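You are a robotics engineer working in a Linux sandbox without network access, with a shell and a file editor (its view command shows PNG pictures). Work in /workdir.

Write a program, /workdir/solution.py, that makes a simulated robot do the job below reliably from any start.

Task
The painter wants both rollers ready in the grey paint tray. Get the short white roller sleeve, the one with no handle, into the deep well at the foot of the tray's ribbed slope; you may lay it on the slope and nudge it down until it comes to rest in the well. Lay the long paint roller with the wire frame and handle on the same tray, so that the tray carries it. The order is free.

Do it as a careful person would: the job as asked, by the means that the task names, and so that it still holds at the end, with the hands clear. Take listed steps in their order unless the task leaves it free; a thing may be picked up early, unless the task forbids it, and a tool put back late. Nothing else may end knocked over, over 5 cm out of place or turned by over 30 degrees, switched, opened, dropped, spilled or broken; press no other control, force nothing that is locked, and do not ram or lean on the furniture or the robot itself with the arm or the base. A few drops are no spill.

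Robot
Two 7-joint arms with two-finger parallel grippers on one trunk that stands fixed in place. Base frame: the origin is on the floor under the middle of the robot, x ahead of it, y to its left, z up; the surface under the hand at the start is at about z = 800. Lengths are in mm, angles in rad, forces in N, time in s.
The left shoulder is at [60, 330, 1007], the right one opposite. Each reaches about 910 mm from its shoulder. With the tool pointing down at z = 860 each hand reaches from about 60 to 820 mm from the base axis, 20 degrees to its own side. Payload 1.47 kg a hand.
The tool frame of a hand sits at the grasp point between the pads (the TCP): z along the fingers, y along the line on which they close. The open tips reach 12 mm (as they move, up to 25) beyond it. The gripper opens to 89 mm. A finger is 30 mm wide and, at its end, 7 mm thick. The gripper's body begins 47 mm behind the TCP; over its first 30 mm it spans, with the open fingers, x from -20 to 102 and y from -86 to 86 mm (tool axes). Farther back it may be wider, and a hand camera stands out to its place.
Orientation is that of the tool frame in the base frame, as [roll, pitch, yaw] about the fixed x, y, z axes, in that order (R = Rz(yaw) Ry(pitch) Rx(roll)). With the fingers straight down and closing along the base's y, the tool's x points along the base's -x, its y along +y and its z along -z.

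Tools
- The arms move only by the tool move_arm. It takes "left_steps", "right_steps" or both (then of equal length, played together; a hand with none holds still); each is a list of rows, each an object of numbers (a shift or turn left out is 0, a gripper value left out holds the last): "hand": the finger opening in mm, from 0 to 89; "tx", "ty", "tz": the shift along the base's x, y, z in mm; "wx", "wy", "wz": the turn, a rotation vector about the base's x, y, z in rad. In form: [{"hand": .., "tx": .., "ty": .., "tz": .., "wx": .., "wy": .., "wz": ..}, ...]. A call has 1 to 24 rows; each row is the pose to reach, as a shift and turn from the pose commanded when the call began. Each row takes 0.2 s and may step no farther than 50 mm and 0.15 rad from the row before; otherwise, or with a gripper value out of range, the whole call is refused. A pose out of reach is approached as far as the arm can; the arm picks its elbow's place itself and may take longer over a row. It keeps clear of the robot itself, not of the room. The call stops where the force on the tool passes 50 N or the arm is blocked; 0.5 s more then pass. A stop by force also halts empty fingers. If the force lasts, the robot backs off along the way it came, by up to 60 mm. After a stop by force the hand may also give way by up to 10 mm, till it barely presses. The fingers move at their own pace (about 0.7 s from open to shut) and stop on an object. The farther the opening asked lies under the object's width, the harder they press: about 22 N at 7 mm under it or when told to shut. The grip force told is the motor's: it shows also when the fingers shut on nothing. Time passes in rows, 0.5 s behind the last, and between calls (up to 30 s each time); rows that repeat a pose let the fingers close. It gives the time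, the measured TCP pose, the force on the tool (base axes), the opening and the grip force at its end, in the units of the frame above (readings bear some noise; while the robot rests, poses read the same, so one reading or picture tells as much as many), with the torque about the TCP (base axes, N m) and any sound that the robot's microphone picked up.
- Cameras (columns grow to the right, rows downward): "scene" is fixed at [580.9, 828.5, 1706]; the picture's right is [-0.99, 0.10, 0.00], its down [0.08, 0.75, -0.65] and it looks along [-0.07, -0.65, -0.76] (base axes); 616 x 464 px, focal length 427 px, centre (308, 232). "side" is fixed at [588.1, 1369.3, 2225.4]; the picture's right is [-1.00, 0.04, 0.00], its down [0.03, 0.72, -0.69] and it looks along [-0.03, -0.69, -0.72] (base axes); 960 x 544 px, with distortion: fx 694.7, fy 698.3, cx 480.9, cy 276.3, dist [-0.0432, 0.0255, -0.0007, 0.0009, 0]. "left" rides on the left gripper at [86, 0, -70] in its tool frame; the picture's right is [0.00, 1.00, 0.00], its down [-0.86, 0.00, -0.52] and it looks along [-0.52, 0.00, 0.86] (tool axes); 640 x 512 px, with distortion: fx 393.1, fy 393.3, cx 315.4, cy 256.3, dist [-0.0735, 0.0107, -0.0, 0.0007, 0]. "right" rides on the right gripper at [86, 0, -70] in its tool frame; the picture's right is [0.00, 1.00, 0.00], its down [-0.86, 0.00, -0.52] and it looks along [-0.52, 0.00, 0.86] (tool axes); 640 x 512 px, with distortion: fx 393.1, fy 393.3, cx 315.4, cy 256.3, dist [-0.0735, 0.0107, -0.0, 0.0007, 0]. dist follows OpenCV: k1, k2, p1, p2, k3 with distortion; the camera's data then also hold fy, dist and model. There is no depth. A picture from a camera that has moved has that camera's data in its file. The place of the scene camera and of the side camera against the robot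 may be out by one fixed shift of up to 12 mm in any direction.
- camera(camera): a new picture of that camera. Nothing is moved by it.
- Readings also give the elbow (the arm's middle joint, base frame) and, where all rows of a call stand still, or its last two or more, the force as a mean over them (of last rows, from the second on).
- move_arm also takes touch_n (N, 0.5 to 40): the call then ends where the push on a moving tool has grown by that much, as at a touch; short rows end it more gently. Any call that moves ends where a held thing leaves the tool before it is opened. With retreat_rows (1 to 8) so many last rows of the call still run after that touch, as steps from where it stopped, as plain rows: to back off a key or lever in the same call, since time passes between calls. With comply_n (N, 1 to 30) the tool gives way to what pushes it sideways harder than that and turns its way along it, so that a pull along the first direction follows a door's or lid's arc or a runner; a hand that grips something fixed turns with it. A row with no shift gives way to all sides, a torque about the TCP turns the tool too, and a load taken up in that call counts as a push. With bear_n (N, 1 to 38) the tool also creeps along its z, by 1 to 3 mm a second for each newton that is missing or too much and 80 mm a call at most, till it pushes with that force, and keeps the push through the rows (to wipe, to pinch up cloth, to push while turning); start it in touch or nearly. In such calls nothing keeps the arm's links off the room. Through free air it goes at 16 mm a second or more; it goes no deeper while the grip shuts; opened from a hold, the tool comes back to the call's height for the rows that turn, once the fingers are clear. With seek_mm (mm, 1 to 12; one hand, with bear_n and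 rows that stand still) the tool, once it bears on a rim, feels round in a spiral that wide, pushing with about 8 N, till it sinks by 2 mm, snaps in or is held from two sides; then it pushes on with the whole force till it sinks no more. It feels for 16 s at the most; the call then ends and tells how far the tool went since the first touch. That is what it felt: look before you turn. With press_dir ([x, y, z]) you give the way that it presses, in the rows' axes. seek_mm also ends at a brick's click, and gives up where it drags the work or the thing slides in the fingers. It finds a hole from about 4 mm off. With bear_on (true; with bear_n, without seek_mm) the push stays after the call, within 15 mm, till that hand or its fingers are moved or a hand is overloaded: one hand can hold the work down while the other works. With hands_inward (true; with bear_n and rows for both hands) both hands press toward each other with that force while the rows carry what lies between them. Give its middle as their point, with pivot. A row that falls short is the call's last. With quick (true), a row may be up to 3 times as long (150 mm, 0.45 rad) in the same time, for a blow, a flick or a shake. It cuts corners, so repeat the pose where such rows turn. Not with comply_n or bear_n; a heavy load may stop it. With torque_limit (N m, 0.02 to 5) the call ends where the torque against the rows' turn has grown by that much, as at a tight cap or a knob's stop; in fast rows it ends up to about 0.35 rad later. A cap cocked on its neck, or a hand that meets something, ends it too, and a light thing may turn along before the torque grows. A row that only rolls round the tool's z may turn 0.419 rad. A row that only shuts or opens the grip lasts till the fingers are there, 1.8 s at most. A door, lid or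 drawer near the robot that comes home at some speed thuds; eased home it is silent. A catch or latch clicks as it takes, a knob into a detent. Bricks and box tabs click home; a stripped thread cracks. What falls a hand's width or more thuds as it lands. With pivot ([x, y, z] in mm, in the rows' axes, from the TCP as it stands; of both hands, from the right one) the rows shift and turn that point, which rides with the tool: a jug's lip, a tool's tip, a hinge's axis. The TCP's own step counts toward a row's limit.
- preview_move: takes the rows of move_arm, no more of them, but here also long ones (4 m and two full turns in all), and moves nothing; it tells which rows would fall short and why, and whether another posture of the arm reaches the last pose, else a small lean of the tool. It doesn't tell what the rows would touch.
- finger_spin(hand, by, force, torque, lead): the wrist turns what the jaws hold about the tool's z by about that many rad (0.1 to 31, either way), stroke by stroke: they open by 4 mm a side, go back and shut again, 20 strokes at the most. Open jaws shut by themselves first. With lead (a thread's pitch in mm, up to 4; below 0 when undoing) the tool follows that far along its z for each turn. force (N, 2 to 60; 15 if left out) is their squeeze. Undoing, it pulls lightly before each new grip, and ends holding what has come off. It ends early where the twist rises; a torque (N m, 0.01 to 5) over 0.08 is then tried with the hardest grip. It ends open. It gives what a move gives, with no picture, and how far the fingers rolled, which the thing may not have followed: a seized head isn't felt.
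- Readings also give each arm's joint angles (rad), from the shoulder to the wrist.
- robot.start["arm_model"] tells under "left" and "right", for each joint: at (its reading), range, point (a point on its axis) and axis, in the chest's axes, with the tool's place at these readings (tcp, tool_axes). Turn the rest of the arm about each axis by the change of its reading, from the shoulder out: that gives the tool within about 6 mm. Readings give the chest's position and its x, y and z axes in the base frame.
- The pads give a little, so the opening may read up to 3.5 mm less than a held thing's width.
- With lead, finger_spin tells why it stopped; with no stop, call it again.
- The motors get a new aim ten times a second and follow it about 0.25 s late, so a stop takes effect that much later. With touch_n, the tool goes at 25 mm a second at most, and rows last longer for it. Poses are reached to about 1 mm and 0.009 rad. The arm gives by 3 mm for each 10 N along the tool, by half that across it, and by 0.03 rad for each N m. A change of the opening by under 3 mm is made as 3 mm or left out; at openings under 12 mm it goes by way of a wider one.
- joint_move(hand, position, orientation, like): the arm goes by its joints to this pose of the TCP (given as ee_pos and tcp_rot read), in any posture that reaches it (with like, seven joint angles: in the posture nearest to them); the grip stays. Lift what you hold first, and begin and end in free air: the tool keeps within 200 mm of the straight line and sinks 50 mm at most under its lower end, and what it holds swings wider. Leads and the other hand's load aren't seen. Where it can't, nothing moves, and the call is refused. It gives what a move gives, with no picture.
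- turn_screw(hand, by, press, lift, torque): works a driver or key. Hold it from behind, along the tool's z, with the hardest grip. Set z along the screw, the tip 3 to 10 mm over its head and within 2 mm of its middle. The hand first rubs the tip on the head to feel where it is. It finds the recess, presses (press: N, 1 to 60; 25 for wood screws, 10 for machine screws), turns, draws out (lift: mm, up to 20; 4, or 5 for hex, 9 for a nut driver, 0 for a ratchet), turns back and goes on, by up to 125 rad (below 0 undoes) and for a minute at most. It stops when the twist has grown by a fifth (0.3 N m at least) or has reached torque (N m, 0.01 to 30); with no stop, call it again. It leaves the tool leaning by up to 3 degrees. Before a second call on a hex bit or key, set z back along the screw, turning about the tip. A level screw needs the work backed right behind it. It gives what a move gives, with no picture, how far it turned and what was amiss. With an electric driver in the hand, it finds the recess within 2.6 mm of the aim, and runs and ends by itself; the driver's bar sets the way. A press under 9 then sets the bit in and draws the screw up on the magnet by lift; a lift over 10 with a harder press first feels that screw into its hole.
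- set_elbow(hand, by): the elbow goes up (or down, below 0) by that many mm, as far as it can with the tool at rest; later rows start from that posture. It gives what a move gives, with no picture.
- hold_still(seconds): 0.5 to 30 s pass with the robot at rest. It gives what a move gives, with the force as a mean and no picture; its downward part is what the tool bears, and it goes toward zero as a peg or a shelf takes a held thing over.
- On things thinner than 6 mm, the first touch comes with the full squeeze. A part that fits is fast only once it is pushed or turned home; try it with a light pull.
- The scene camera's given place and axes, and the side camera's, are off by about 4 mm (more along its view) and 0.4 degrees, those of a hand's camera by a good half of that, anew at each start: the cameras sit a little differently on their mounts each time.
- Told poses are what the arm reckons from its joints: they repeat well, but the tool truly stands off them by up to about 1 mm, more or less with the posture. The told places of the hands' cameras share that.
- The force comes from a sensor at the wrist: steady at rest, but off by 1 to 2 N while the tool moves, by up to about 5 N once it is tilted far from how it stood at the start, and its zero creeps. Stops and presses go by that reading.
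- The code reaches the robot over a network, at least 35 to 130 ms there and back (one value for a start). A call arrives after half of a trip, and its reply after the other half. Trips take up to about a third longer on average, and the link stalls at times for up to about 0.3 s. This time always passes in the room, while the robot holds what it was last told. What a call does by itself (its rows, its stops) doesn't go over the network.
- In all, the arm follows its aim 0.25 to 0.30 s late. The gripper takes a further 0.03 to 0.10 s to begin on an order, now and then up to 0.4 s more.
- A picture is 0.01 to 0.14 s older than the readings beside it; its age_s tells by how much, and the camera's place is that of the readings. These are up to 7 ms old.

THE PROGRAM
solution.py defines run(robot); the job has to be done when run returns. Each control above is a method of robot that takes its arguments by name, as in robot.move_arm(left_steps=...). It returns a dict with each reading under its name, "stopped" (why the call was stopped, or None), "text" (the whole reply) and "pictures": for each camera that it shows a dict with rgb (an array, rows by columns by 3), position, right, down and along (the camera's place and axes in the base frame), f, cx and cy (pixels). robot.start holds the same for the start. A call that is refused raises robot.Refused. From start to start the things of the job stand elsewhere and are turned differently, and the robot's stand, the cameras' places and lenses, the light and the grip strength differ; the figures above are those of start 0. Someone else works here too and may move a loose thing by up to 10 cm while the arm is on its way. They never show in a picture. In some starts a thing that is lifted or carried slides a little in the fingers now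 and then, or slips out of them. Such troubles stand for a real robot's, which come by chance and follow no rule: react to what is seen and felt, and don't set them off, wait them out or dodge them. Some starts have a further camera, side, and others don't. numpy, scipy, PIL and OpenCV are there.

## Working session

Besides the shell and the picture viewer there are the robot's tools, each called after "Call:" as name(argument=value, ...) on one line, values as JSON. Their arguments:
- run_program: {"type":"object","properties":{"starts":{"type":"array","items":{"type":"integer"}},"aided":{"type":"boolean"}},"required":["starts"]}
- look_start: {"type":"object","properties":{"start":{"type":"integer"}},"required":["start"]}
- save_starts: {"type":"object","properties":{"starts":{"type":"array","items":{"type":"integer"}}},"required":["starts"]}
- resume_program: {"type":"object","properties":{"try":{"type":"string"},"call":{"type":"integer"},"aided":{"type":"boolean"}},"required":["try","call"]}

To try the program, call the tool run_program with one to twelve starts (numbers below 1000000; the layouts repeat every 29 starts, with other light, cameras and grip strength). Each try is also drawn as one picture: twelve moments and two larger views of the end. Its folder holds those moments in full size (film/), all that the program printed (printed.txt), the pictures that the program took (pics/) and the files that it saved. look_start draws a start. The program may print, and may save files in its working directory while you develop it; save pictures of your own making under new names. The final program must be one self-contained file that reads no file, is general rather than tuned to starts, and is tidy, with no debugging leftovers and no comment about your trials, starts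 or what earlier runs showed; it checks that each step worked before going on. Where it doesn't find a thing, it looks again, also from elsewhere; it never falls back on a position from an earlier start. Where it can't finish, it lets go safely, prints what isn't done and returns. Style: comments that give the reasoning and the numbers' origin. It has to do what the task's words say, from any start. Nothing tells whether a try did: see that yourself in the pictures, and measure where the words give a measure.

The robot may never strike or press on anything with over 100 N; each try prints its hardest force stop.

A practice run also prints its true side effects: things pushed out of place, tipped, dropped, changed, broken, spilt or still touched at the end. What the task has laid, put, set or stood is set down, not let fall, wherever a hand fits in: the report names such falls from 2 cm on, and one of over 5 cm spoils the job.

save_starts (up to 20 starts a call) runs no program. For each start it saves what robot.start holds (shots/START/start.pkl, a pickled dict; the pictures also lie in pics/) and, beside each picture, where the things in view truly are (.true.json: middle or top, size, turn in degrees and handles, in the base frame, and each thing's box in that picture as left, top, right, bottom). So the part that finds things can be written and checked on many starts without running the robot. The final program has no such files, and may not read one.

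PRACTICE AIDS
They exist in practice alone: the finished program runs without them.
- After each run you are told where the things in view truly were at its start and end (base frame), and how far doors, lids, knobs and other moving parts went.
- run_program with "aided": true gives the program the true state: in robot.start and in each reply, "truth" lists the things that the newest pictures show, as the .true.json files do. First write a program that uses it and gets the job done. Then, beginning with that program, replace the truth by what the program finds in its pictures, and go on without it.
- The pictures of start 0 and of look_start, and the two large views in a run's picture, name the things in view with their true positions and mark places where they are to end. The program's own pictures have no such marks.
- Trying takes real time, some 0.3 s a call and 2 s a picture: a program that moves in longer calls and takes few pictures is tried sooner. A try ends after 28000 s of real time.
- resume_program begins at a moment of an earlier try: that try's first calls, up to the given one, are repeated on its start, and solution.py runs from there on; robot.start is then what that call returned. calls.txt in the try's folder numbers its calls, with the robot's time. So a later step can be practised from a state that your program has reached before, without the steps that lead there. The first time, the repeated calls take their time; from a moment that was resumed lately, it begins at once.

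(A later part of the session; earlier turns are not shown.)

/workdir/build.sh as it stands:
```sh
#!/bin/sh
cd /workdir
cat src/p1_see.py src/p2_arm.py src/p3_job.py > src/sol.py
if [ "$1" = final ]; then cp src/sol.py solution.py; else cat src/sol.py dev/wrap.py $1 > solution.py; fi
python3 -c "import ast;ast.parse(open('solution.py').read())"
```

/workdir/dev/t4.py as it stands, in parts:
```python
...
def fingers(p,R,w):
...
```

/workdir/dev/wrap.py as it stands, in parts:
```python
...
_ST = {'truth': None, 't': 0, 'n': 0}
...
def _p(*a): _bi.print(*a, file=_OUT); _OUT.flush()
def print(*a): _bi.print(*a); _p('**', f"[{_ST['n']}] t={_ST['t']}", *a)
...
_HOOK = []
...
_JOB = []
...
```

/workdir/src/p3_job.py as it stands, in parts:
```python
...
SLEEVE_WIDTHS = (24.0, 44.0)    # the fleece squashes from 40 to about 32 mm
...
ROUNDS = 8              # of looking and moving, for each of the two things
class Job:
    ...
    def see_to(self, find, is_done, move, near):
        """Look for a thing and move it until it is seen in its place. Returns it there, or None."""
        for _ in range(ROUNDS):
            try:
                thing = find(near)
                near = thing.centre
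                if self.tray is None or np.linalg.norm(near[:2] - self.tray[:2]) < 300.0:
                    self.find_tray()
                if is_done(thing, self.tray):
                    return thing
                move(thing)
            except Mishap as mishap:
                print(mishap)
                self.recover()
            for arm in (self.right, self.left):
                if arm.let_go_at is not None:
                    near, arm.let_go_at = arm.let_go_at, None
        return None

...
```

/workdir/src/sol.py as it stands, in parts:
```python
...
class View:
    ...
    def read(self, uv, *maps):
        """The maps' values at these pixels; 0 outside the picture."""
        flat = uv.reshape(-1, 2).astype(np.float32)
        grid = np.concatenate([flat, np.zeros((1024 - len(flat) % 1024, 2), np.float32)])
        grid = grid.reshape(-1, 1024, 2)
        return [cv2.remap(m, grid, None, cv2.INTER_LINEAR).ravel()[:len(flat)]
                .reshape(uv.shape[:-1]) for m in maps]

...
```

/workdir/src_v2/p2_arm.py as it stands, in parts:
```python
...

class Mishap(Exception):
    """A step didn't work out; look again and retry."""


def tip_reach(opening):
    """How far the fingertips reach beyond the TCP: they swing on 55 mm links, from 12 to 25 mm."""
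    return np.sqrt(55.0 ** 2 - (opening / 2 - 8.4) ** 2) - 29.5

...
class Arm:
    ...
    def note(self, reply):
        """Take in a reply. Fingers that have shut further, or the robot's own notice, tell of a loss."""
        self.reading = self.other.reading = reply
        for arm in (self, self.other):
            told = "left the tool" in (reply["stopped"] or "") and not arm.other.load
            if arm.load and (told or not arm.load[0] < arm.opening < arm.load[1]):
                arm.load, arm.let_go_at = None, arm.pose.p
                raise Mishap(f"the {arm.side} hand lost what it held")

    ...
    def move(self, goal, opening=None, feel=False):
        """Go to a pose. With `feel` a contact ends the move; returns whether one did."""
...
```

Call:
run_program(starts=[121])

```text
start 121: the program ran to its end; ended at 196 s after 117 calls; force stops 0; side effects: none; picture: runs/012_start121/film.png
truly, at the start (base frame, mm): roller sleeve middle [647.0, -499.0, 850.0], turned 72.0 degrees; paint tray top [506.0, 253.0, 804.0], turned -180.0 degrees; paint roller middle [757.0, 211.0, 829.0], turned -81.0 degrees; paint tray middle [401.0, 253.0, 832.0], turned -180.0 degrees; paint brush middle [388.0, -109.0, 806.0], turned -85.0 degrees; dusting brush middle [388.0, -187.0, 806.0], turned -94.0 degrees; primer pot middle [590.0, -18.0, 840.0], turned -90.0 degrees; shelf board middle [490.0, -328.0, 809.0], turned -88.0 degrees; battery pack middle [430.0, -480.0, 926.0], turned -82.0 degrees
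truly, at the end (base frame, mm): roller sleeve middle [497.0, 307.0, 824.0], turned 0.0 degrees; paint tray top [508.0, 254.0, 804.0], turned -180.0 degrees; paint roller middle [451.0, 260.0, 882.0], turned -180.0 degrees; paint tray middle [403.0, 254.0, 832.0], turned -180.0 degrees; battery pack middle [430.0, -480.0, 926.0], turned -82.0 degrees; palm sander pack lock middle [438.0, -533.0, 894.0], turned to 0.0 degrees (shut 0.0, open 90.0); palm sander middle [430.0, -480.0, 851.0], turned -82.0 degrees; shelf board middle [490.0, -328.0, 809.0], turned -88.0 degrees; dusting brush middle [388.0, -187.0, 806.0], turned -94.0 degrees; paint brush middle [388.0, -109.0, 806.0], turned -85.0 degrees; paint can middle [580.0, 640.0, 864.0], turned -90.0 degrees; sealant gun middle [435.0, -708.0, 817.0], turned 90.0 degrees
truly, parts that move: palm sander pack lock turns from 0 (shut) to 90 (open) degrees: 0 at the start, 0 to 0 on the way, 0 at the end; sander switch turns from -9 (shut) to 9 (open) degrees: -9 at the start, -9 to -9 on the way, -9 at the end; sealant gun trigger turns from 0 (shut) to 20 (open) degrees: -0 at the start, -0 to -0 on the way, -0 at the end
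the thing isn't where it was seen
Both rollers are seen in their places.
```

```bash
cd /workdir && ./build.sh && cat > dev/brief.sh <<'EOF'
#!/bin/sh
for d in /workdir/runs/$1_start*; do echo "== $(basename $d)"; grep -E "\*\*|lay |choose|HEARD|SHORT|REFUSED|preview|left the tool" $d/dev.txt | cut -c1-150; done
EOF
chmod +x dev/brief.sh
```

```text
(no output)
```

Call:
run_program(starts=[121,6,8,11,16,19,22,23,27,28], aided=true)

```text
start 121: the program ran to its end; ended at 171 s after 101 calls; force stops 0; side effects: none; picture: runs/013_start121/film.png
truly, at the start (base frame, mm): roller sleeve middle [647.0, -499.0, 850.0], turned 72.0 degrees; paint tray top [506.0, 253.0, 804.0], turned -180.0 degrees; paint roller middle [757.0, 211.0, 829.0], turned -81.0 degrees; paint tray middle [401.0, 253.0, 832.0], turned -180.0 degrees; paint brush middle [388.0, -109.0, 806.0], turned -85.0 degrees; dusting brush middle [388.0, -187.0, 806.0], turned -94.0 degrees; primer pot middle [590.0, -18.0, 840.0], turned -90.0 degrees; shelf board middle [490.0, -328.0, 809.0], turned -88.0 degrees; battery pack middle [430.0, -480.0, 926.0], turned -82.0 degrees
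truly, at the end (base frame, mm): roller sleeve middle [496.0, 306.0, 824.0], turned -1.0 degrees; paint tray top [509.0, 253.0, 804.0], turned -180.0 degrees; paint roller middle [452.0, 261.0, 882.0], turned -179.0 degrees; paint tray middle [404.0, 253.0, 832.0], turned -180.0 degrees; battery pack middle [430.0, -480.0, 926.0], turned -82.0 degrees; palm sander pack lock middle [438.0, -533.0, 894.0], turned to 0.0 degrees (shut 0.0, open 90.0); palm sander middle [430.0, -480.0, 851.0], turned -82.0 degrees; shelf board middle [490.0, -328.0, 809.0], turned -88.0 degrees; dusting brush middle [388.0, -187.0, 806.0], turned -94.0 degrees; paint brush middle [388.0, -109.0, 806.0], turned -85.0 degrees; paint can middle [580.0, 640.0, 864.0], turned -90.0 degrees; sealant gun middle [435.0, -708.0, 817.0], turned 90.0 degrees
truly, parts that move: palm sander pack lock turns from 0 (shut) to 90 (open) degrees: 0 at the start, 0 to 0 on the way, 0 at the end; sander switch turns from -9 (shut) to 9 (open) degrees: -9 at the start, -9 to -9 on the way, -9 at the end; sealant gun trigger turns from 0 (shut) to 20 (open) degrees: -0 at the start, -0 to -0 on the way, -0 at the end
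Both rollers are seen in their places.

start 6: the program ran to its end; ended at 177 s after 100 calls; force stops 0; side effects: none; picture: runs/013_start6/film.png
truly, at the start (base frame, mm): roller sleeve middle [690.0, -487.0, 850.0], turned 73.0 degrees; paint tray top [338.0, 324.0, 804.0], turned 14.0 degrees; paint roller middle [800.0, 246.0, 829.0], turned -85.0 degrees; paint tray middle [440.0, 350.0, 832.0], turned 14.0 degrees; paint brush middle [438.0, -105.0, 806.0], turned -85.0 degrees; dusting brush middle [438.0, -183.0, 806.0], turned -94.0 degrees; primer pot middle [640.0, -14.0, 840.0], turned -90.0 degrees; shelf board middle [540.0, -324.0, 809.0], turned -88.0 degrees
truly, at the end (base frame, mm): roller sleeve middle [326.0, 366.0, 824.0], turned 15.0 degrees; paint tray top [340.0, 324.0, 804.0], turned 14.0 degrees; paint roller middle [393.0, 332.0, 882.0], turned 14.0 degrees; paint tray middle [442.0, 350.0, 833.0], turned 14.0 degrees; battery pack middle [480.0, -480.0, 926.0], turned -82.0 degrees; palm sander middle [480.0, -480.0, 851.0], turned -82.0 degrees; shelf board middle [540.0, -324.0, 809.0], turned -88.0 degrees; dusting brush middle [438.0, -183.0, 806.0], turned -94.0 degrees; paint brush middle [438.0, -105.0, 806.0], turned -85.0 degrees; sealant gun middle [485.0, -708.0, 817.0], turned 90.0 degrees
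truly, parts that move: sealant gun trigger turns from 0 (shut) to 20 (open) degrees: -0 at the start, -0 to -0 on the way, -0 at the end; palm sander pack lock turns from 0 (shut) to 90 (open) degrees: 0 at the start, 0 to 0 on the way, 0 at the end; sander switch turns from -9 (shut) to 9 (open) degrees: -9 at the start, -9 to -9 on the way, -9 at the end
Both rollers are seen in their places.

start 8: the program ran to its end; ended at 155 s after 97 calls; force stops 0; side effects: none; picture: runs/013_start8/film.png
truly, at the start (base frame, mm): roller sleeve middle [740.0, -418.0, 850.0], turned 163.0 degrees; paint tray top [451.0, 439.0, 804.0], turned -84.0 degrees; paint roller middle [863.0, 325.0, 829.0], turned -86.0 degrees; paint tray middle [462.0, 334.0, 832.0], turned -84.0 degrees; paint brush middle [438.0, -14.0, 806.0], turned -85.0 degrees; dusting brush middle [438.0, -92.0, 806.0], turned -94.0 degrees; primer pot middle [640.0, 77.0, 840.0], turned -90.0 degrees; shelf board middle [540.0, -233.0, 809.0], turned -88.0 degrees; paint can middle [630.0, 640.0, 864.0], turned -90.0 degrees
truly, at the end (base frame, mm): roller sleeve middle [405.0, 430.0, 824.0], turned 96.0 degrees; paint tray top [453.0, 439.0, 804.0], turned -84.0 degrees; paint roller middle [453.0, 385.0, 882.0], turned -84.0 degrees; paint tray middle [464.0, 334.0, 832.0], turned -84.0 degrees; battery pack middle [480.0, -480.0, 926.0], turned -82.0 degrees; palm sander middle [480.0, -480.0, 851.0], turned -82.0 degrees; shelf board middle [540.0, -233.0, 809.0], turned -88.0 degrees; dusting brush middle [438.0, -92.0, 806.0], turned -94.0 degrees; sealant gun middle [485.0, -708.0, 817.0], turned 90.0 degrees
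truly, parts that move: sander switch turns from -9 (shut) to 9 (open) degrees: -9 at the start, -9 to -9 on the way, -9 at the end
Both rollers are seen in their places.

start 11: the program ran to its end; ended at 164 s after 100 calls; force stops 0; side effects: none; picture: runs/013_start11/film.png
truly, at the start (base frame, mm): roller sleeve middle [719.0, -323.0, 850.0], turned 83.0 degrees; paint tray top [537.0, 372.0, 804.0], turned 177.0 degrees; paint roller middle [785.0, 384.0, 829.0], turned -77.0 degrees; paint tray middle [432.0, 377.0, 832.0], turned 177.0 degrees; dusting brush middle [388.0, -15.0, 806.0], turned -94.0 degrees; paint brush middle [388.0, 63.0, 806.0], turned -85.0 degrees; shelf board middle [490.0, -156.0, 809.0], turned -88.0 degrees; primer pot middle [590.0, 154.0, 840.0], turned -90.0 degrees; battery pack middle [430.0, -430.0, 926.0], turned -82.0 degrees; paint can middle [580.0, 690.0, 864.0], turned -90.0 degrees; palm sander middle [430.0, -430.0, 851.0], turned -82.0 degrees
truly, at the end (base frame, mm): roller sleeve middle [530.0, 329.0, 824.0], turned 178.0 degrees; paint tray top [538.0, 373.0, 804.0], turned 177.0 degrees; paint roller middle [483.0, 386.0, 882.0], turned 178.0 degrees; paint tray middle [433.0, 377.0, 833.0], turned 177.0 degrees; battery pack middle [430.0, -430.0, 926.0], turned -82.0 degrees; palm sander middle [430.0, -430.0, 851.0], turned -82.0 degrees; shelf board middle [490.0, -156.0, 809.0], turned -88.0 degrees; sealant gun middle [435.0, -658.0, 817.0], turned 90.0 degrees; primer pot middle [590.0, 154.0, 840.0], turned -90.0 degrees
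truly, parts that move: sander switch turns from -9 (shut) to 9 (open) degrees: -9 at the start, -9 to -9 on the way, -9 at the end; palm sander pack lock turns from 0 (shut) to 90 (open) degrees: 0 at the start, 0 to 0 on the way, 0 at the end
Both rollers are seen in their places.

start 16: the program ran to its end; ended at 163 s after 100 calls; force stops 0; side effects: none; picture: runs/013_start16/film.png
truly, at the start (base frame, mm): roller sleeve middle [682.0, -377.0, 850.0], turned 115.0 degrees; paint tray top [279.0, 424.0, 804.0], turned 2.0 degrees; paint roller middle [754.0, 414.0, 829.0], turned -68.0 degrees; paint tray middle [385.0, 427.0, 832.0], turned 2.0 degrees; paint brush middle [408.0, -1.0, 806.0], turned -85.0 degrees; dusting brush middle [408.0, -79.0, 806.0], turned -94.0 degrees; shelf board middle [510.0, -220.0, 809.0], turned -88.0 degrees; primer pot middle [610.0, 90.0, 840.0], turned -90.0 degrees; battery pack middle [430.0, -430.0, 926.0], turned -82.0 degrees
truly, at the end (base frame, mm): roller sleeve middle [289.0, 383.0, 824.0], turned -178.0 degrees; paint tray top [281.0, 424.0, 804.0], turned 2.0 degrees; paint roller middle [336.0, 424.0, 882.0], turned 1.0 degrees; paint tray middle [386.0, 427.0, 832.0], turned 2.0 degrees; battery pack middle [430.0, -430.0, 926.0], turned -82.0 degrees; palm sander pack lock middle [438.0, -483.0, 894.0], turned to 0.0 degrees (shut 0.0, open 90.0); palm sander middle [430.0, -430.0, 851.0], turned -82.0 degrees; sander switch middle [435.0, -465.0, 855.0], turned to -9.0 degrees (shut -9.0, open 9.0); shelf board middle [510.0, -220.0, 809.0], turned -88.0 degrees; sealant gun middle [435.0, -658.0, 817.0], turned 90.0 degrees; dusting brush middle [408.0, -79.0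, 806.0], turned -94.0 degrees
truly, parts that move: palm sander pack lock turns from 0 (shut) to 90 (open) degrees: 0 at the start, 0 to 0 on the way, 0 at the end; sander switch turns from -9 (shut) to 9 (open) degrees: -9 at the start, -9 to -9 on the way, -9 at the end
Both rollers are seen in their places.

start 19: the program ran to its end; ended at 169 s after 101 calls; force stops 0; side effects: none; picture: runs/013_start19/film.png
truly, at the start (base frame, mm): roller sleeve middle [679.0, -338.0, 850.0], turned 70.0 degrees; paint tray top [308.0, 295.0, 804.0], turned 1.0 degrees; paint roller middle [798.0, 303.0, 829.0], turned -113.0 degrees; paint tray middle [413.0, 297.0, 832.0], turned 1.0 degrees; dusting brush middle [362.0, -79.0, 806.0], turned -94.0 degrees; paint brush middle [362.0, -1.0, 806.0], turned -85.0 degrees; shelf board middle [464.0, -220.0, 809.0], turned -88.0 degrees; primer pot middle [564.0, 90.0, 840.0], turned -90.0 degrees; battery pack middle [430.0, -430.0, 926.0], turned -82.0 degrees; palm sander middle [430.0, -430.0, 851.0], turned -82.0 degrees; palm sander pack lock middle [438.0, -483.0, 894.0], turned to 0.0 degrees (shut 0.0, open 90.0); sander switch middle [435.0, -465.0, 855.0], turned to -9.0 degrees (shut -9.0, open 9.0)
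truly, at the end (base frame, mm): roller sleeve middle [302.0, 341.0, 824.0], turned 2.0 degrees; paint tray top [310.0, 295.0, 804.0], turned 1.0 degrees; paint roller middle [361.0, 293.0, 882.0], turned 1.0 degrees; paint tray middle [416.0, 297.0, 832.0], turned 1.0 degrees; battery pack middle [430.0, -430.0, 926.0], turned -82.0 degrees; palm sander pack lock middle [438.0, -483.0, 894.0], turned to 0.0 degrees (shut 0.0, open 90.0); palm sander middle [430.0, -430.0, 851.0], turned -82.0 degrees; sander switch middle [435.0, -465.0, 855.0], turned to -9.0 degrees (shut -9.0, open 9.0); shelf board middle [464.0, -220.0, 809.0], turned -88.0 degrees; sealant gun middle [435.0, -658.0, 817.0], turned 90.0 degrees; primer pot middle [564.0, 90.0, 840.0], turned -90.0 degrees; dusting brush middle [362.0, -79.0, 806.0], turned -94.0 degrees
truly, parts that move: palm sander pack lock turns from 0 (shut) to 90 (open) degrees: 0 at the start, 0 to 0 on the way, 0 at the end; sander switch turns from -9 (shut) to 9 (open) degrees: -9 at the start, -9 to -9 on the way, -9 at the end
Both rollers are seen in their places.

start 22: the program ran to its end; ended at 178 s after 101 calls; force stops 0; side effects: none; picture: runs/013_start22/film.png
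truly, at the start (base frame, mm): roller sleeve middle [656.0, -519.0, 850.0], turned -176.0 degrees; paint tray top [281.0, 268.0, 804.0], turned -3.0 degrees; paint roller middle [805.0, 120.0, 829.0], turned -106.0 degrees; paint tray middle [386.0, 262.0, 832.0], turned -3.0 degrees; paint brush middle [388.0, -157.0, 806.0], turned -85.0 degrees; dusting brush middle [388.0, -235.0, 806.0], turned -94.0 degrees; primer pot middle [590.0, -66.0, 840.0], turned -90.0 degrees; shelf board middle [490.0, -376.0, 809.0], turned -88.0 degrees; battery pack middle [430.0, -530.0, 926.0], turned -82.0 degrees; palm sander middle [430.0, -530.0, 851.0], turned -82.0 degrees
truly, at the end (base frame, mm): roller sleeve middle [296.0, 312.0, 824.0], turned 176.0 degrees; paint tray top [285.0, 267.0, 804.0], turned -3.0 degrees; paint roller middle [338.0, 256.0, 882.0], turned -3.0 degrees; paint tray middle [390.0, 261.0, 833.0], turned -3.0 degrees; battery pack middle [430.0, -530.0, 926.0], turned -82.0 degrees; palm sander pack lock middle [438.0, -583.0, 894.0], turned to 0.0 degrees (shut 0.0, open 90.0); palm sander middle [430.0, -530.0, 851.0], turned -82.0 degrees; shelf board middle [490.0, -376.0, 809.0], turned -88.0 degrees; sander switch middle [435.0, -566.0, 855.0], turned to -9.0 degrees (shut -9.0, open 9.0); dusting brush middle [388.0, -235.0, 806.0], turned -94.0 degrees; paint brush middle [388.0, -157.0, 806.0], turned -85.0 degrees; paint can middle [580.0, 590.0, 864.0], turned -90.0 degrees
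truly, parts that move: palm sander pack lock turns from 0 (shut) to 90 (open) degrees: 0 at the start, 0 to 0 on the way, 0 at the end; sander switch turns from -9 (shut) to 9 (open) degrees: -9 at the start, -9 to -9 on the way, -9 at the end; sealant gun trigger turns from 0 (shut) to 20 (open) degrees: -0 at the start, -0 to -0 on the way, -0 at the end
Both rollers are seen in their places.

start 23: the program ran to its end; ended at 191 s after 116 calls; force stops 0; side effects: none; picture: runs/013_start23/film.png
truly, at the start (base frame, mm): roller sleeve middle [671.0, -516.0, 850.0], turned -81.0 degrees; paint tray top [480.0, 268.0, 804.0], turned 168.0 degrees; paint roller middle [750.0, 228.0, 829.0], turned -85.0 degrees; paint tray middle [377.0, 289.0, 832.0], turned 168.0 degrees; paint brush middle [388.0, -123.0, 806.0], turned -85.0 degrees; dusting brush middle [388.0, -201.0, 806.0], turned -94.0 degrees; primer pot middle [590.0, -32.0, 840.0], turned -90.0 degrees; shelf board middle [490.0, -342.0, 809.0], turned -88.0 degrees; battery pack middle [430.0, -480.0, 926.0], turned -82.0 degrees; palm sander middle [430.0, -480.0, 851.0], turned -82.0 degrees
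truly, at the end (base frame, mm): roller sleeve middle [466.0, 223.0, 824.0], turned -12.0 degrees; paint tray top [482.0, 267.0, 804.0], turned 168.0 degrees; paint roller middle [431.0, 284.0, 882.0], turned 168.0 degrees; paint tray middle [379.0, 289.0, 832.0], turned 168.0 degrees; battery pack middle [430.0, -480.0, 926.0], turned -82.0 degrees; palm sander pack lock middle [438.0, -533.0, 894.0], turned to 0.0 degrees (shut 0.0, open 90.0); palm sander middle [430.0, -480.0, 851.0], turned -82.0 degrees; shelf board middle [490.0, -342.0, 809.0], turned -88.0 degrees; dusting brush middle [388.0, -201.0, 806.0], turned -94.0 degrees; paint brush middle [388.0, -123.0, 806.0], turned -85.0 degrees; paint can middle [580.0, 640.0, 864.0], turned -90.0 degrees; sealant gun middle [435.0, -708.0, 817.0], turned 90.0 degrees
truly, parts that move: palm sander pack lock turns from 0 (shut) to 90 (open) degrees: 0 at the start, 0 to 0 on the way, 0 at the end; sander switch turns from -9 (shut) to 9 (open) degrees: -9 at the start, -9 to -9 on the way, -9 at the end; sealant gun trigger turns from 0 (shut) to 20 (open) degrees: -0 at the start, -0 to -0 on the way, -0 at the end
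the thing isn't where it was seen
Both rollers are seen in their places.

start 27: the program ran to its end; ended at 191 s after 121 calls; force stops 0; side effects: none; picture: runs/013_start27/film.png
truly, at the start (base frame, mm): roller sleeve middle [649.0, -392.0, 850.0], turned -25.0 degrees; paint tray top [324.0, 279.0, 804.0], turned 7.0 degrees; paint roller middle [773.0, 321.0, 829.0], turned -98.0 degrees; paint tray middle [429.0, 291.0, 832.0], turned 7.0 degrees; dusting brush middle [351.0, -129.0, 806.0], turned -94.0 degrees; paint brush middle [351.0, -51.0, 806.0], turned -85.0 degrees; shelf board middle [453.0, -270.0, 809.0], turned -88.0 degrees; primer pot middle [553.0, 40.0, 840.0], turned -90.0 degrees; battery pack middle [430.0, -480.0, 926.0], turned -82.0 degrees; palm sander middle [430.0, -480.0, 851.0], turned -82.0 degrees; tester pot middle [813.0, -150.0, 828.0], turned -84.0 degrees; tester pot middle [813.0, -75.0, 828.0], turned -98.0 degrees; tester pot middle [813.0, -225.0, 828.0], turned -105.0 degrees; tester pot middle [813.0, 0.0, 828.0], turned -94.0 degrees
truly, at the end (base frame, mm): roller sleeve middle [326.0, 324.0, 824.0], turned -173.0 degrees; paint tray top [325.0, 279.0, 804.0], turned 7.0 degrees; paint roller middle [381.0, 277.0, 882.0], turned 6.0 degrees; paint tray middle [430.0, 291.0, 832.0], turned 7.0 degrees; battery pack middle [430.0, -480.0, 926.0], turned -82.0 degrees; palm sander middle [430.0, -480.0, 851.0], turned -82.0 degrees; shelf board middle [453.0, -270.0, 809.0], turned -88.0 degrees; dusting brush middle [351.0, -129.0, 806.0], turned -94.0 degrees; paint can middle [580.0, 640.0, 864.0], turned -90.0 degrees; sealant gun middle [435.0, -708.0, 817.0], turned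 90.0 degrees
truly, parts that move: sander switch turns from -9 (shut) to 9 (open) degrees: -9 at the start, -9 to -9 on the way, -9 at the end; palm sander pack lock turns from 0 (shut) to 90 (open) degrees: 0 at the start, 0 to 0 on the way, 0 at the end
the left hand lost what it held
Both rollers are seen in their places.

start 28: the program ran to its end; ended at 226 s after 136 calls; force stops 0; side effects: none; picture: runs/013_start28/film.png
truly, at the start (base frame, mm): roller sleeve middle [693.0, -440.0, 850.0], turned 83.0 degrees; paint tray top [385.0, 297.0, 804.0], turned 1.0 degrees; paint roller middle [830.0, 330.0, 829.0], turned -82.0 degrees; paint tray middle [490.0, 299.0, 832.0], turned 1.0 degrees; dusting brush middle [416.0, -129.0, 806.0], turned -94.0 degrees; paint brush middle [416.0, -51.0, 806.0], turned -85.0 degrees; shelf board middle [518.0, -270.0, 809.0], turned -88.0 degrees; primer pot middle [618.0, 40.0, 840.0], turned -90.0 degrees; battery pack middle [480.0, -480.0, 926.0], turned -82.0 degrees
truly, at the end (base frame, mm): roller sleeve middle [388.0, 343.0, 824.0], turned 1.0 degrees; paint tray top [386.0, 297.0, 804.0], turned 1.0 degrees; paint roller middle [443.0, 292.0, 882.0], turned 0.0 degrees; paint tray middle [492.0, 299.0, 833.0], turned 1.0 degrees; battery pack middle [480.0, -480.0, 926.0], turned -82.0 degrees; palm sander middle [480.0, -480.0, 851.0], turned -82.0 degrees; shelf board middle [518.0, -270.0, 809.0], turned -88.0 degrees; dusting brush middle [416.0, -129.0, 806.0], turned -94.0 degrees; sealant gun middle [485.0, -708.0, 817.0], turned 90.0 degrees
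truly, parts that move: sealant gun trigger turns from 0 (shut) to 20 (open) degrees: -0 at the start, -0 to -0 on the way, -0 at the end; sander switch turns from -9 (shut) to 9 (open) degrees: -9 at the start, -9 to -9 on the way, -9 at the end; palm sander pack lock turns from 0 (shut) to 90 (open) degrees: 0 at the start, 0 to 0 on the way, 0 at the end
the right hand lost what it held
the left hand lost what it held
Both rollers are seen in their places.
```

```bash
cd /workdir && dev/brief.sh 013 | grep -v "choose.*right(0.00"; for s in 23 27 28; do echo "=== $s"; grep -B5 -A12 -E "isn't where|lost what" runs/013_start$s/dev.txt | cut -c1-190; done
```

```text
== 013_start11
  lay [39] ([530,348,831],z[-0.0,-0.0,-1.0]x[0.05,1.0,-0.0]) dz -2.3
  choose [60] left(0.53,([817,272,834],z[0.34,0.08,-0.94]x[0.91,0.21,0.35]),78.00)
  lay [82] ([363,385,875],z[0.08,-0.36,-0.93]x[-0.08,-0.93,0.35]) dz -1.2
** [100] t=163.9 Both rollers are seen in their places.
== 013_start121
  lay [40] ([494,287,831],z[-0.0,-0.0,-1.0]x[-0.02,-1.0,0.0]) dz 0.6
  choose [61] left(0.46,([779,96,832],z[0.35,0.05,-0.93]x[0.92,0.14,0.36]),78.00)
  lay [83] ([332,257,876],z[0.09,-0.36,-0.93]x[-0.03,-0.93,0.36]) dz -1.0
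** [101] t=171.1 Both rollers are seen in their places.
== 013_start16
  lay [39] ([288,399,830],z[-0.0,0.0,-1.0]x[-0.03,1.0,0.0]) dz 7.8
  choose [60] left(0.34,([804,308,830],z[0.23,0.09,-0.97]x[0.9,0.36,0.24]),78.00)
  lay [82] ([457,432,877],z[-0.09,0.24,-0.97]x[-0.0,0.97,0.24]) dz 5.4
** [100] t=163.0 Both rollers are seen in their places.
== 013_start19
  lay [40] ([311,322,831],z[0.0,-0.0,-1.0]x[0.03,-1.0,0.0]) dz -0.6
  choose [61] left(0.26,([754,190,835],z[0.11,-0.04,-0.99]x[0.92,-0.38,0.12]),78.00)
  lay [83] ([482,299,876],z[-0.11,0.12,-0.99]x[-0.01,0.99,0.12]) dz -0.8
** [101] t=169.3 Both rollers are seen in their places.
== 013_start22
  lay [40] ([287,293,830],z[-0.0,-0.01,-1.0]x[-0.05,-1.0,0.01]) dz 2.7
  choose [61] left(0.62,([774,0,832],z[0.44,-0.13,-0.89]x[0.85,-0.25,0.46]),78.00)
  lay [83] ([458,253,876],z[-0.05,0.47,-0.88]x[0.08,0.88,0.46]) dz -1.6
** [101] t=177.9 Both rollers are seen in their places.
== 013_start23
  lay [39] ([471,241,831],z[0.0,0.0,-1.0]x[0.2,0.98,0.0]) dz 0.4
  choose [60] left(0.39,([766,107,835],z[0.23,0.02,-0.97]x[0.97,0.08,0.23]),78.00)
** [65] t=104.9 the thing isn't where it was seen
  choose [76] left(0.51,([795,179,836],z[0.35,0.03,-0.94]x[0.93,0.08,0.35]),78.00)
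  lay [98] ([311,304,876],z[0.03,-0.37,-0.93]x[-0.23,-0.91,0.35]) dz 0.8
** [116] t=190.7 Both rollers are seen in their places.
== 013_start27
  lay [40] ([329,306,831],z[0.0,-0.0,-1.0]x[0.12,-0.99,0.0]) dz 9.8
  choose [61] left(0.27,([765,199,837],z[0.11,-0.02,-0.99]x[0.98,-0.13,0.11]),78.00)
   [69] t=110.2 STOP  row 5 (left hand): the held thing left the tool;  [748.5, 202.4, 961.1] [419.7, -359.8, 1149.8] 0.0 88.7
** [69] t=110.2 the left hand lost what it held
  choose [80] left(0.70,([738,201,836],z[0.11,-0.02,-0.99]x[0.98,-0.15,0.11]),78.00)
  lay [103] ([506,274,876],z[-0.08,0.11,-0.99]x[-0.11,0.99,0.12]) dz 2.4
** [121] t=191.0 Both rollers are seen in their places.
== 013_start28
   [21] t=31.9 STOP  row 5 (right hand): the held thing left the tool; [368.2, 338.8, 1247.6] [694.7, -439.8, 1017.2] 88.8 0.0
   [21] HEARD thud
** [21] t=31.9 the right hand lost what it held
  choose [33] right(0.24,([695,-438,887],z[-0.0,0.0,-1.0]x[0.81,0.59,-0.0]),74.00)
  lay [58] ([389,325,831],z[0.0,-0.0,-1.0]x[0.02,-1.0,0.0]) dz 4.5
  choose [79] left(0.62,([852,212,834],z[0.46,0.07,-0.89]x[0.88,0.12,0.46]),78.00)
   [87] t=140.7 STOP  row 5 (left hand): the held thing left the tool;  [842.0, 213.6, 978.1] [420.1, -359.7, 1149.8] 0.0 88.8
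** [87] t=140.7 the left hand lost what it held
  choose [98] left(0.74,([870,199,835],z[0.55,0.11,-0.83]x[0.81,0.16,0.56]),78.00)
  lay [118] ([563,296,877],z[-0.1,0.57,-0.82]x[0.05,0.82,0.56]) dz 5.8
** [136] t=226.1 Both rollers are seen in their places.
== 013_start6
  lay [40] ([335,350,830],z[0.0,-0.0,-1.0]x[0.25,-0.97,0.0]) dz 1.2
  choose [61] left(0.63,([813,125,833],z[0.46,0.04,-0.89]x[0.89,0.08,0.46]),78.00)
  lay [82] ([509,364,876],z[-0.2,0.43,-0.88]x[-0.17,0.87,0.46]) dz -1.6
** [100] t=177.0 Both rollers are seen in their places.
== 013_start8
  choose [13] right(0.12,([738,-419,885],z[0.12,-0.01,-0.99]x[0.98,-0.13,0.12]),74.00)
  lay [40] ([423,433,831],z[-0.0,-0.0,-1.0]x[0.99,0.11,-0.0]) dz -2.0
  choose [61] left(0.61,([872,206,835],z[0.56,0.04,-0.83]x[0.83,0.05,0.56]),78.00)
  lay [79] ([466,265,878],z[0.55,0.14,-0.82]x[0.83,0.03,0.56]) dz -1.6
** [97] t=154.8 Both rollers are seen in their places.
=== 23
  search_bench [55] (V13,V14) ((0.98,([767,108,830],[1.0,0.09,-0.0]))) next ((0.45,[696,101,829]))
  search_bench [59] (V15,V16) ((0.96,([766,107,831],[1.0,0.08,-0.0]))) next ((0.30,[851,114,826]))
  find_handle [59] (1.03,([766,107,831],[1.0,0.08,-0.0],[-0.08,0.99,-0.06],-6.00))
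  choose [60] left(0.39,([766,107,835],z[0.23,0.02,-0.97]x[0.97,0.08,0.23]),78.00)
   V18 [65] t=104.9 truth sleeve[466,223,824]y-12t90 roller[778,299,829]y-85t0 tray[379,289,833]y168t0
** [65] t=104.9 the thing isn't where it was seen
  search_bench [71] (V19,V20) ((0.96,([796,179,834],[1.0,0.08,0.02]))) next ((0.32,[885,187,831]))
  search_bench [75] (V21,V22) ((0.96,([796,179,832],[1.0,0.09,-0.0]))) next ((0.38,[873,186,830]))
  find_handle [75] (0.96,([796,179,832],[1.0,0.09,-0.0],[-0.09,0.99,-0.07],-6.00))
  choose [76] left(0.51,([795,179,836],z[0.35,0.03,-0.94]x[0.93,0.08,0.35]),78.00)
  take [83] ([796,179,832],[1.0,0.09,-0.0]) open 57.6
   V25 [93] t=156.6 truth sleeve[466,223,824]y-12t90 roller[431,285,985]y168t6 tray[379,289,833]y168t0
  search_tray [93] V25(0.62,Tray(378.5,286.4,169.0)) local (0.61,Tray(378.4,286.3,169.0))
   [96] t=163.6 STOP  row 8 (left hand): the force on the tool changed  [312.1, 304.1, 876.5] [550.4, -84.3, 1139.2] 57.6 88.9
  lay [98] ([311,304,876],z[0.03,-0.37,-0.93]x[-0.23,-0.91,0.35]) dz 0.8
   V26 [102] t=173.7 truth sleeve[466,223,824]y-12t90 roller[431,284,882]y168t6 tray[379,289,832]y168t0
  search_bench [104] (V26,V27) ((1.00,([314,303,873],[0.21,0.98,-0.0]))) next ()
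  search_bench [108] (V28,V29) ((1.00,([314,303,873],[0.21,0.98,-0.0]))) next ()
=== 27
  search_bench [60] (V15,V16) ((0.95,([766,199,833],[-0.99,0.13,0.0]))) next ((0.35,[843,188,828]))
  find_handle [60] (0.89,([766,199,833],[-0.99,0.13,0.0],[0.13,0.99,-0.07],4.00))
  choose [61] left(0.27,([765,199,837],z[0.11,-0.02,-0.99]x[0.98,-0.13,0.11]),78.00)
  take [68] ([766,199,833],[-0.99,0.13,0.0]) open 57.7
   [69] t=110.2 STOP  row 5 (left hand): the held thing left the tool;  [748.5, 202.4, 961.1] [419.7, -359.8, 1149.8] 0.0 88.7
** [69] t=110.2 the left hand lost what it held
   V19 [73] t=117.1 truth sleeve[326,324,824]y-173t90 roller[773,319,829]y-99t0 tray[430,291,833]y7t0
  search_bench [75] (V19,V20) ((0.93,([763,196,833],[-0.99,0.15,0.0]))) next ((0.34,[836,185,827]))
  search_bench [79] (V21,V22) ((0.95,([763,197,832],[-0.99,0.15,0.01]))) next ((0.32,[841,185,830]))
  find_handle [79] (0.86,([763,197,832],[-0.99,0.15,0.01],[0.15,0.99,-0.03],4.40))
  choose [80] left(0.70,([738,201,836],z[0.11,-0.02,-0.99]x[0.98,-0.15,0.11]),78.00)
  take [87] ([763,198,832],[-0.99,0.15,0.01]) open 57.7
   V25 [97] t=154.7 truth sleeve[326,324,824]y-173t90 roller[383,275,970]y7t0 tray[430,291,833]y7t0
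  search_tray [97] V25(0.69,Tray(428.9,295.8,6.7)) local (0.68,Tray(428.9,295.7,6.6))
   [100] t=160.9 STOP  row 7 (left hand): the force on the tool changed  [505.0, 274.1, 896.3] [603.9, -83.2, 1139.2] 57.1 88.7
   [101] t=162.6 STOP  row 4 (left hand): the force on the tool changed  [503.5, 273.8, 878.8] [603.7, -83.2, 1139.2] 57.1 88.7
  lay [103] ([506,274,876],z[-0.08,0.11,-0.99]x[-0.11,0.99,0.12]) dz 2.4
   V26 [107] t=172.8 truth sleeve[326,324,824]y-173t90 roller[381,277,882]y6t6 tray[430,291,832]y7t0
=== 28
  search_tray [12] V4(0.50,Tray(489.8,298.6,1.1))
  choose [13] right(0.00,([694,-439,887],z[-0.0,-0.0,-1.0]x[0.99,-0.17,-0.0]),74.00)
  take [20] ([694,-440,852],[0.0,0.0,1.0]) open 32.8
   [21] t=31.9 STOP  row 5 (right hand): the held thing left the tool; [368.2, 338.8, 1247.6] [694.7, -439.8, 1017.2] 88.8 0.0
   [21] HEARD thud
** [21] t=31.9 the right hand lost what it held
   V7 [26] t=40.2 truth sleeve[694,-439,850]y87t0 roller[830,330,829]y-82t0 tray[490,299,832]y1t0
  search_bench [28] (V7,V8) ((1.00,([695,-438,851],[0.0,-0.0,1.0]))) next ((0.42,[872,-158,852]))
  search_bench [32] (V9,V10) ((0.99,([695,-438,852],[0.0,-0.0,1.0]))) next ((0.13,[813,-446,833]))
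  choose [33] right(0.24,([695,-438,887],z[-0.0,0.0,-1.0]x[0.81,0.59,-0.0]),74.00)
  take [40] ([696,-438,852],[0.0,-0.0,1.0]) open 32.8
   V13 [53] t=88.6 truth sleeve[389,342,945]y-1t88 roller[830,330,829]y-82t0 tray[490,299,832]y1t0
  search_tray [53] V13(0.78,Tray(488.8,302.7,1.4)) local (0.75,Tray(488.9,302.7,1.4))
   [56] t=95.5 STOP  row 9 (left hand): the force on the tool changed  [389.8, 324.8, 835.1] [582.4, -100.5, 1138.8] 32.8 88.8
  lay [58] ([389,325,831],z[0.0,-0.0,-1.0]x[0.02,-1.0,0.0]) dz 4.5
   V14 [62] t=105.9 truth sleeve[388,343,824]y1t90 roller[830,330,829]y-82t0 tray[492,299,833]y1t0
  search_bench [64] (V14,V15) ((1.00,([390,342,826],[-0.02,1.0,0.06]))) next ()
  search_bench [68] (V16,V17) ((1.00,([391,342,825],[-0.02,1.0,0.04]))) next ()
--
  search_bench [78] (V21,V22) ((0.88,([854,212,831],[0.99,0.14,0.0]))) next ((0.39,[931,223,829]))
  find_handle [78] (0.98,([854,212,831],[0.99,0.14,0.0],[-0.14,0.99,-0.06],-6.67))
  choose [79] left(0.62,([852,212,834],z[0.46,0.07,-0.89]x[0.88,0.12,0.46]),78.00)
  take [86] ([854,213,831],[0.99,0.14,0.0]) open 57.6
   [87] t=140.7 STOP  row 5 (left hand): the held thing left the tool;  [842.0, 213.6, 978.1] [420.1, -359.7, 1149.8] 0.0 88.8
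** [87] t=140.7 the left hand lost what it held
   V25 [91] t=147.7 truth sleeve[388,343,824]y1t90 roller[844,316,829]y-79t0 tray[492,299,833]y1t0
  search_bench [93] (V25,V26) ((0.88,([873,199,828],[0.98,0.19,0.02]))) next ()
  search_bench [97] (V27,V28) ((0.95,([873,199,830],[0.98,0.19,-0.01]))) next ((0.15,[1002,60,868]))
  find_handle [97] (1.00,([873,199,830],[0.98,0.19,-0.01],[-0.19,0.98,-0.06],-5.33))
  choose [98] left(0.74,([870,199,835],z[0.55,0.11,-0.83]x[0.81,0.16,0.56]),78.00)
  take [105] ([874,200,830],[0.98,0.19,-0.01]) open 58.0
   V31 [113] t=188.9 truth sleeve[388,343,824]y1t90 roller[441,290,980]y1t5 tray[492,299,833]y1t0
  search_tray [113] V31(0.72,Tray(490.1,300.8,1.1)) local (0.71,Tray(490.0,300.9,1.1))
   [116] t=195.9 STOP  row 9 (left hand): the force on the tool changed  [562.2, 296.3, 883.2] [344.2, -84.4, 1139.5] 57.6 88.8
  lay [118] ([563,296,877],z[-0.1,0.57,-0.82]x[0.05,0.82,0.56]) dz 5.8
   V32 [122] t=207.3 truth sleeve[388,343,824]y1t90 roller[443,292,882]y0t6 tray[492,299,833]y1t0
  search_bench [124] (V32,V33) ((1.00,([564,299,873],[-0.01,1.0,0.01]))) next ()
```

```bash
cd /workdir && python3 - <<'EOF'
p='src/p2_arm.py'; s=open(p).read()
s=s.replace('''class Mishap(Exception):
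    """A step didn't work out; look again and retry."""
''','''class Mishap(Exception):
    """A step didn't work out; look again and retry."""


class Slip(Mishap):
    """The thing has fallen out of the fingers."""
''')
s=s.replace('raise Mishap(f"the {arm.side} hand lost what it held")','raise Slip(f"the {arm.side} hand lost what it held")')
open(p,'w').write(s)
p='src/p3_job.py'; s=open(p).read()
s=s.replace('''        for _ in range(ROUNDS):
            try:
                thing = find(near)''','''        fell = False        # a thing that fell into its place is taken up and laid there properly
        for _ in range(ROUNDS):
            try:
                thing = find(near)''')
s=s.replace('''                if is_done(thing, self.tray):
                    return thing
                move(thing)
            except Mishap as mishap:
                print(mishap)
''','''                if is_done(thing, self.tray) and not fell:
                    return thing
                fell = False
                move(thing)
            except Mishap as mishap:
                print(mishap)
                fell = fell or isinstance(mishap, Slip)
''')
open(p,'w').write(s)
EOF
cat > dev/x_drop.py <<'EOF'

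_SLV={0:(638,-399),1:(683,-295),2:(631,-385),3:(717,-313),4:(642,-399),5:(647,-499),6:(690,-487),7:(663,-386),8:(740,-418),9:(630,-448),10:(642,-325),11:(719,-323),12:(721,-417),13:(722,-390),14:(646,-511),15:(701,-401),16:(682,-377),17:(669,-381),18:(720,-367),19:(679,-338),20:(683,-439),21:(655,-355),22:(656,-519),23:(671,-516),24:(739,-368),25:(674,-495),26:(653,-374),27:(649,-392),28:(693,-440)}
# layout: list of (who, nth loaded move, fraction)
_PLAN=__PLAN__
_CNT={}
def _drop(robot,name,k):
    if name!='move_arm' or not _JOB: return
    if 'plan' not in _ST:
        c=[t['centre'] for t in robot.start['truth'] if t['name']=='roller sleeve' and 'centre' in t][0]
        _ST['plan']=list(_PLAN.get(min(_SLV,key=lambda s:np.hypot(_SLV[s][0]-c[0],_SLV[s][1]-c[1])),[]))
    for arm in (_JOB[0].left,_JOB[0].right):
        rows=k.get(arm.side+'_steps')
        if not rows or not arm.load or 'tx' not in rows[0]: continue
        who=arm.side[0]+('s' if arm.load==SLEEVE_WIDTHS else 'r')
        _CNT[who]=_CNT.get(who,0)+1
        for item in _ST['plan']:
            if item[0]==who and item[1]==_CNT[who]:
                i=min(int(item[2]*len(rows)),len(rows)-1)
                rows[i]['hand']=80.0; _ST['plan'].remove(item); _p('** DROP',item,len(rows))
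                k[arm.side+'_steps']=rows[:i+3]
                return k
_HOOK.append(_drop)
EOF
mkdrop(){ sed "s/__PLAN__/$1/" dev/x_drop.py > /tmp/x.py; ./build.sh /tmp/x.py; }
mkdrop "{17:[('rs',2,0.05),('lr',2,0.5)],21:[('rs',2,0.35),('lr',3,0.5)],24:[('rs',2,0.15),('ls',1,0.4)],25:[('rs',2,0.2),('ls',1,0.75)],26:[('ls',2,0.9),('lr',3,0.9)],1:[('rs',2,0.6),('lr',2,0.7)]}"
```

```text
(no output)
```

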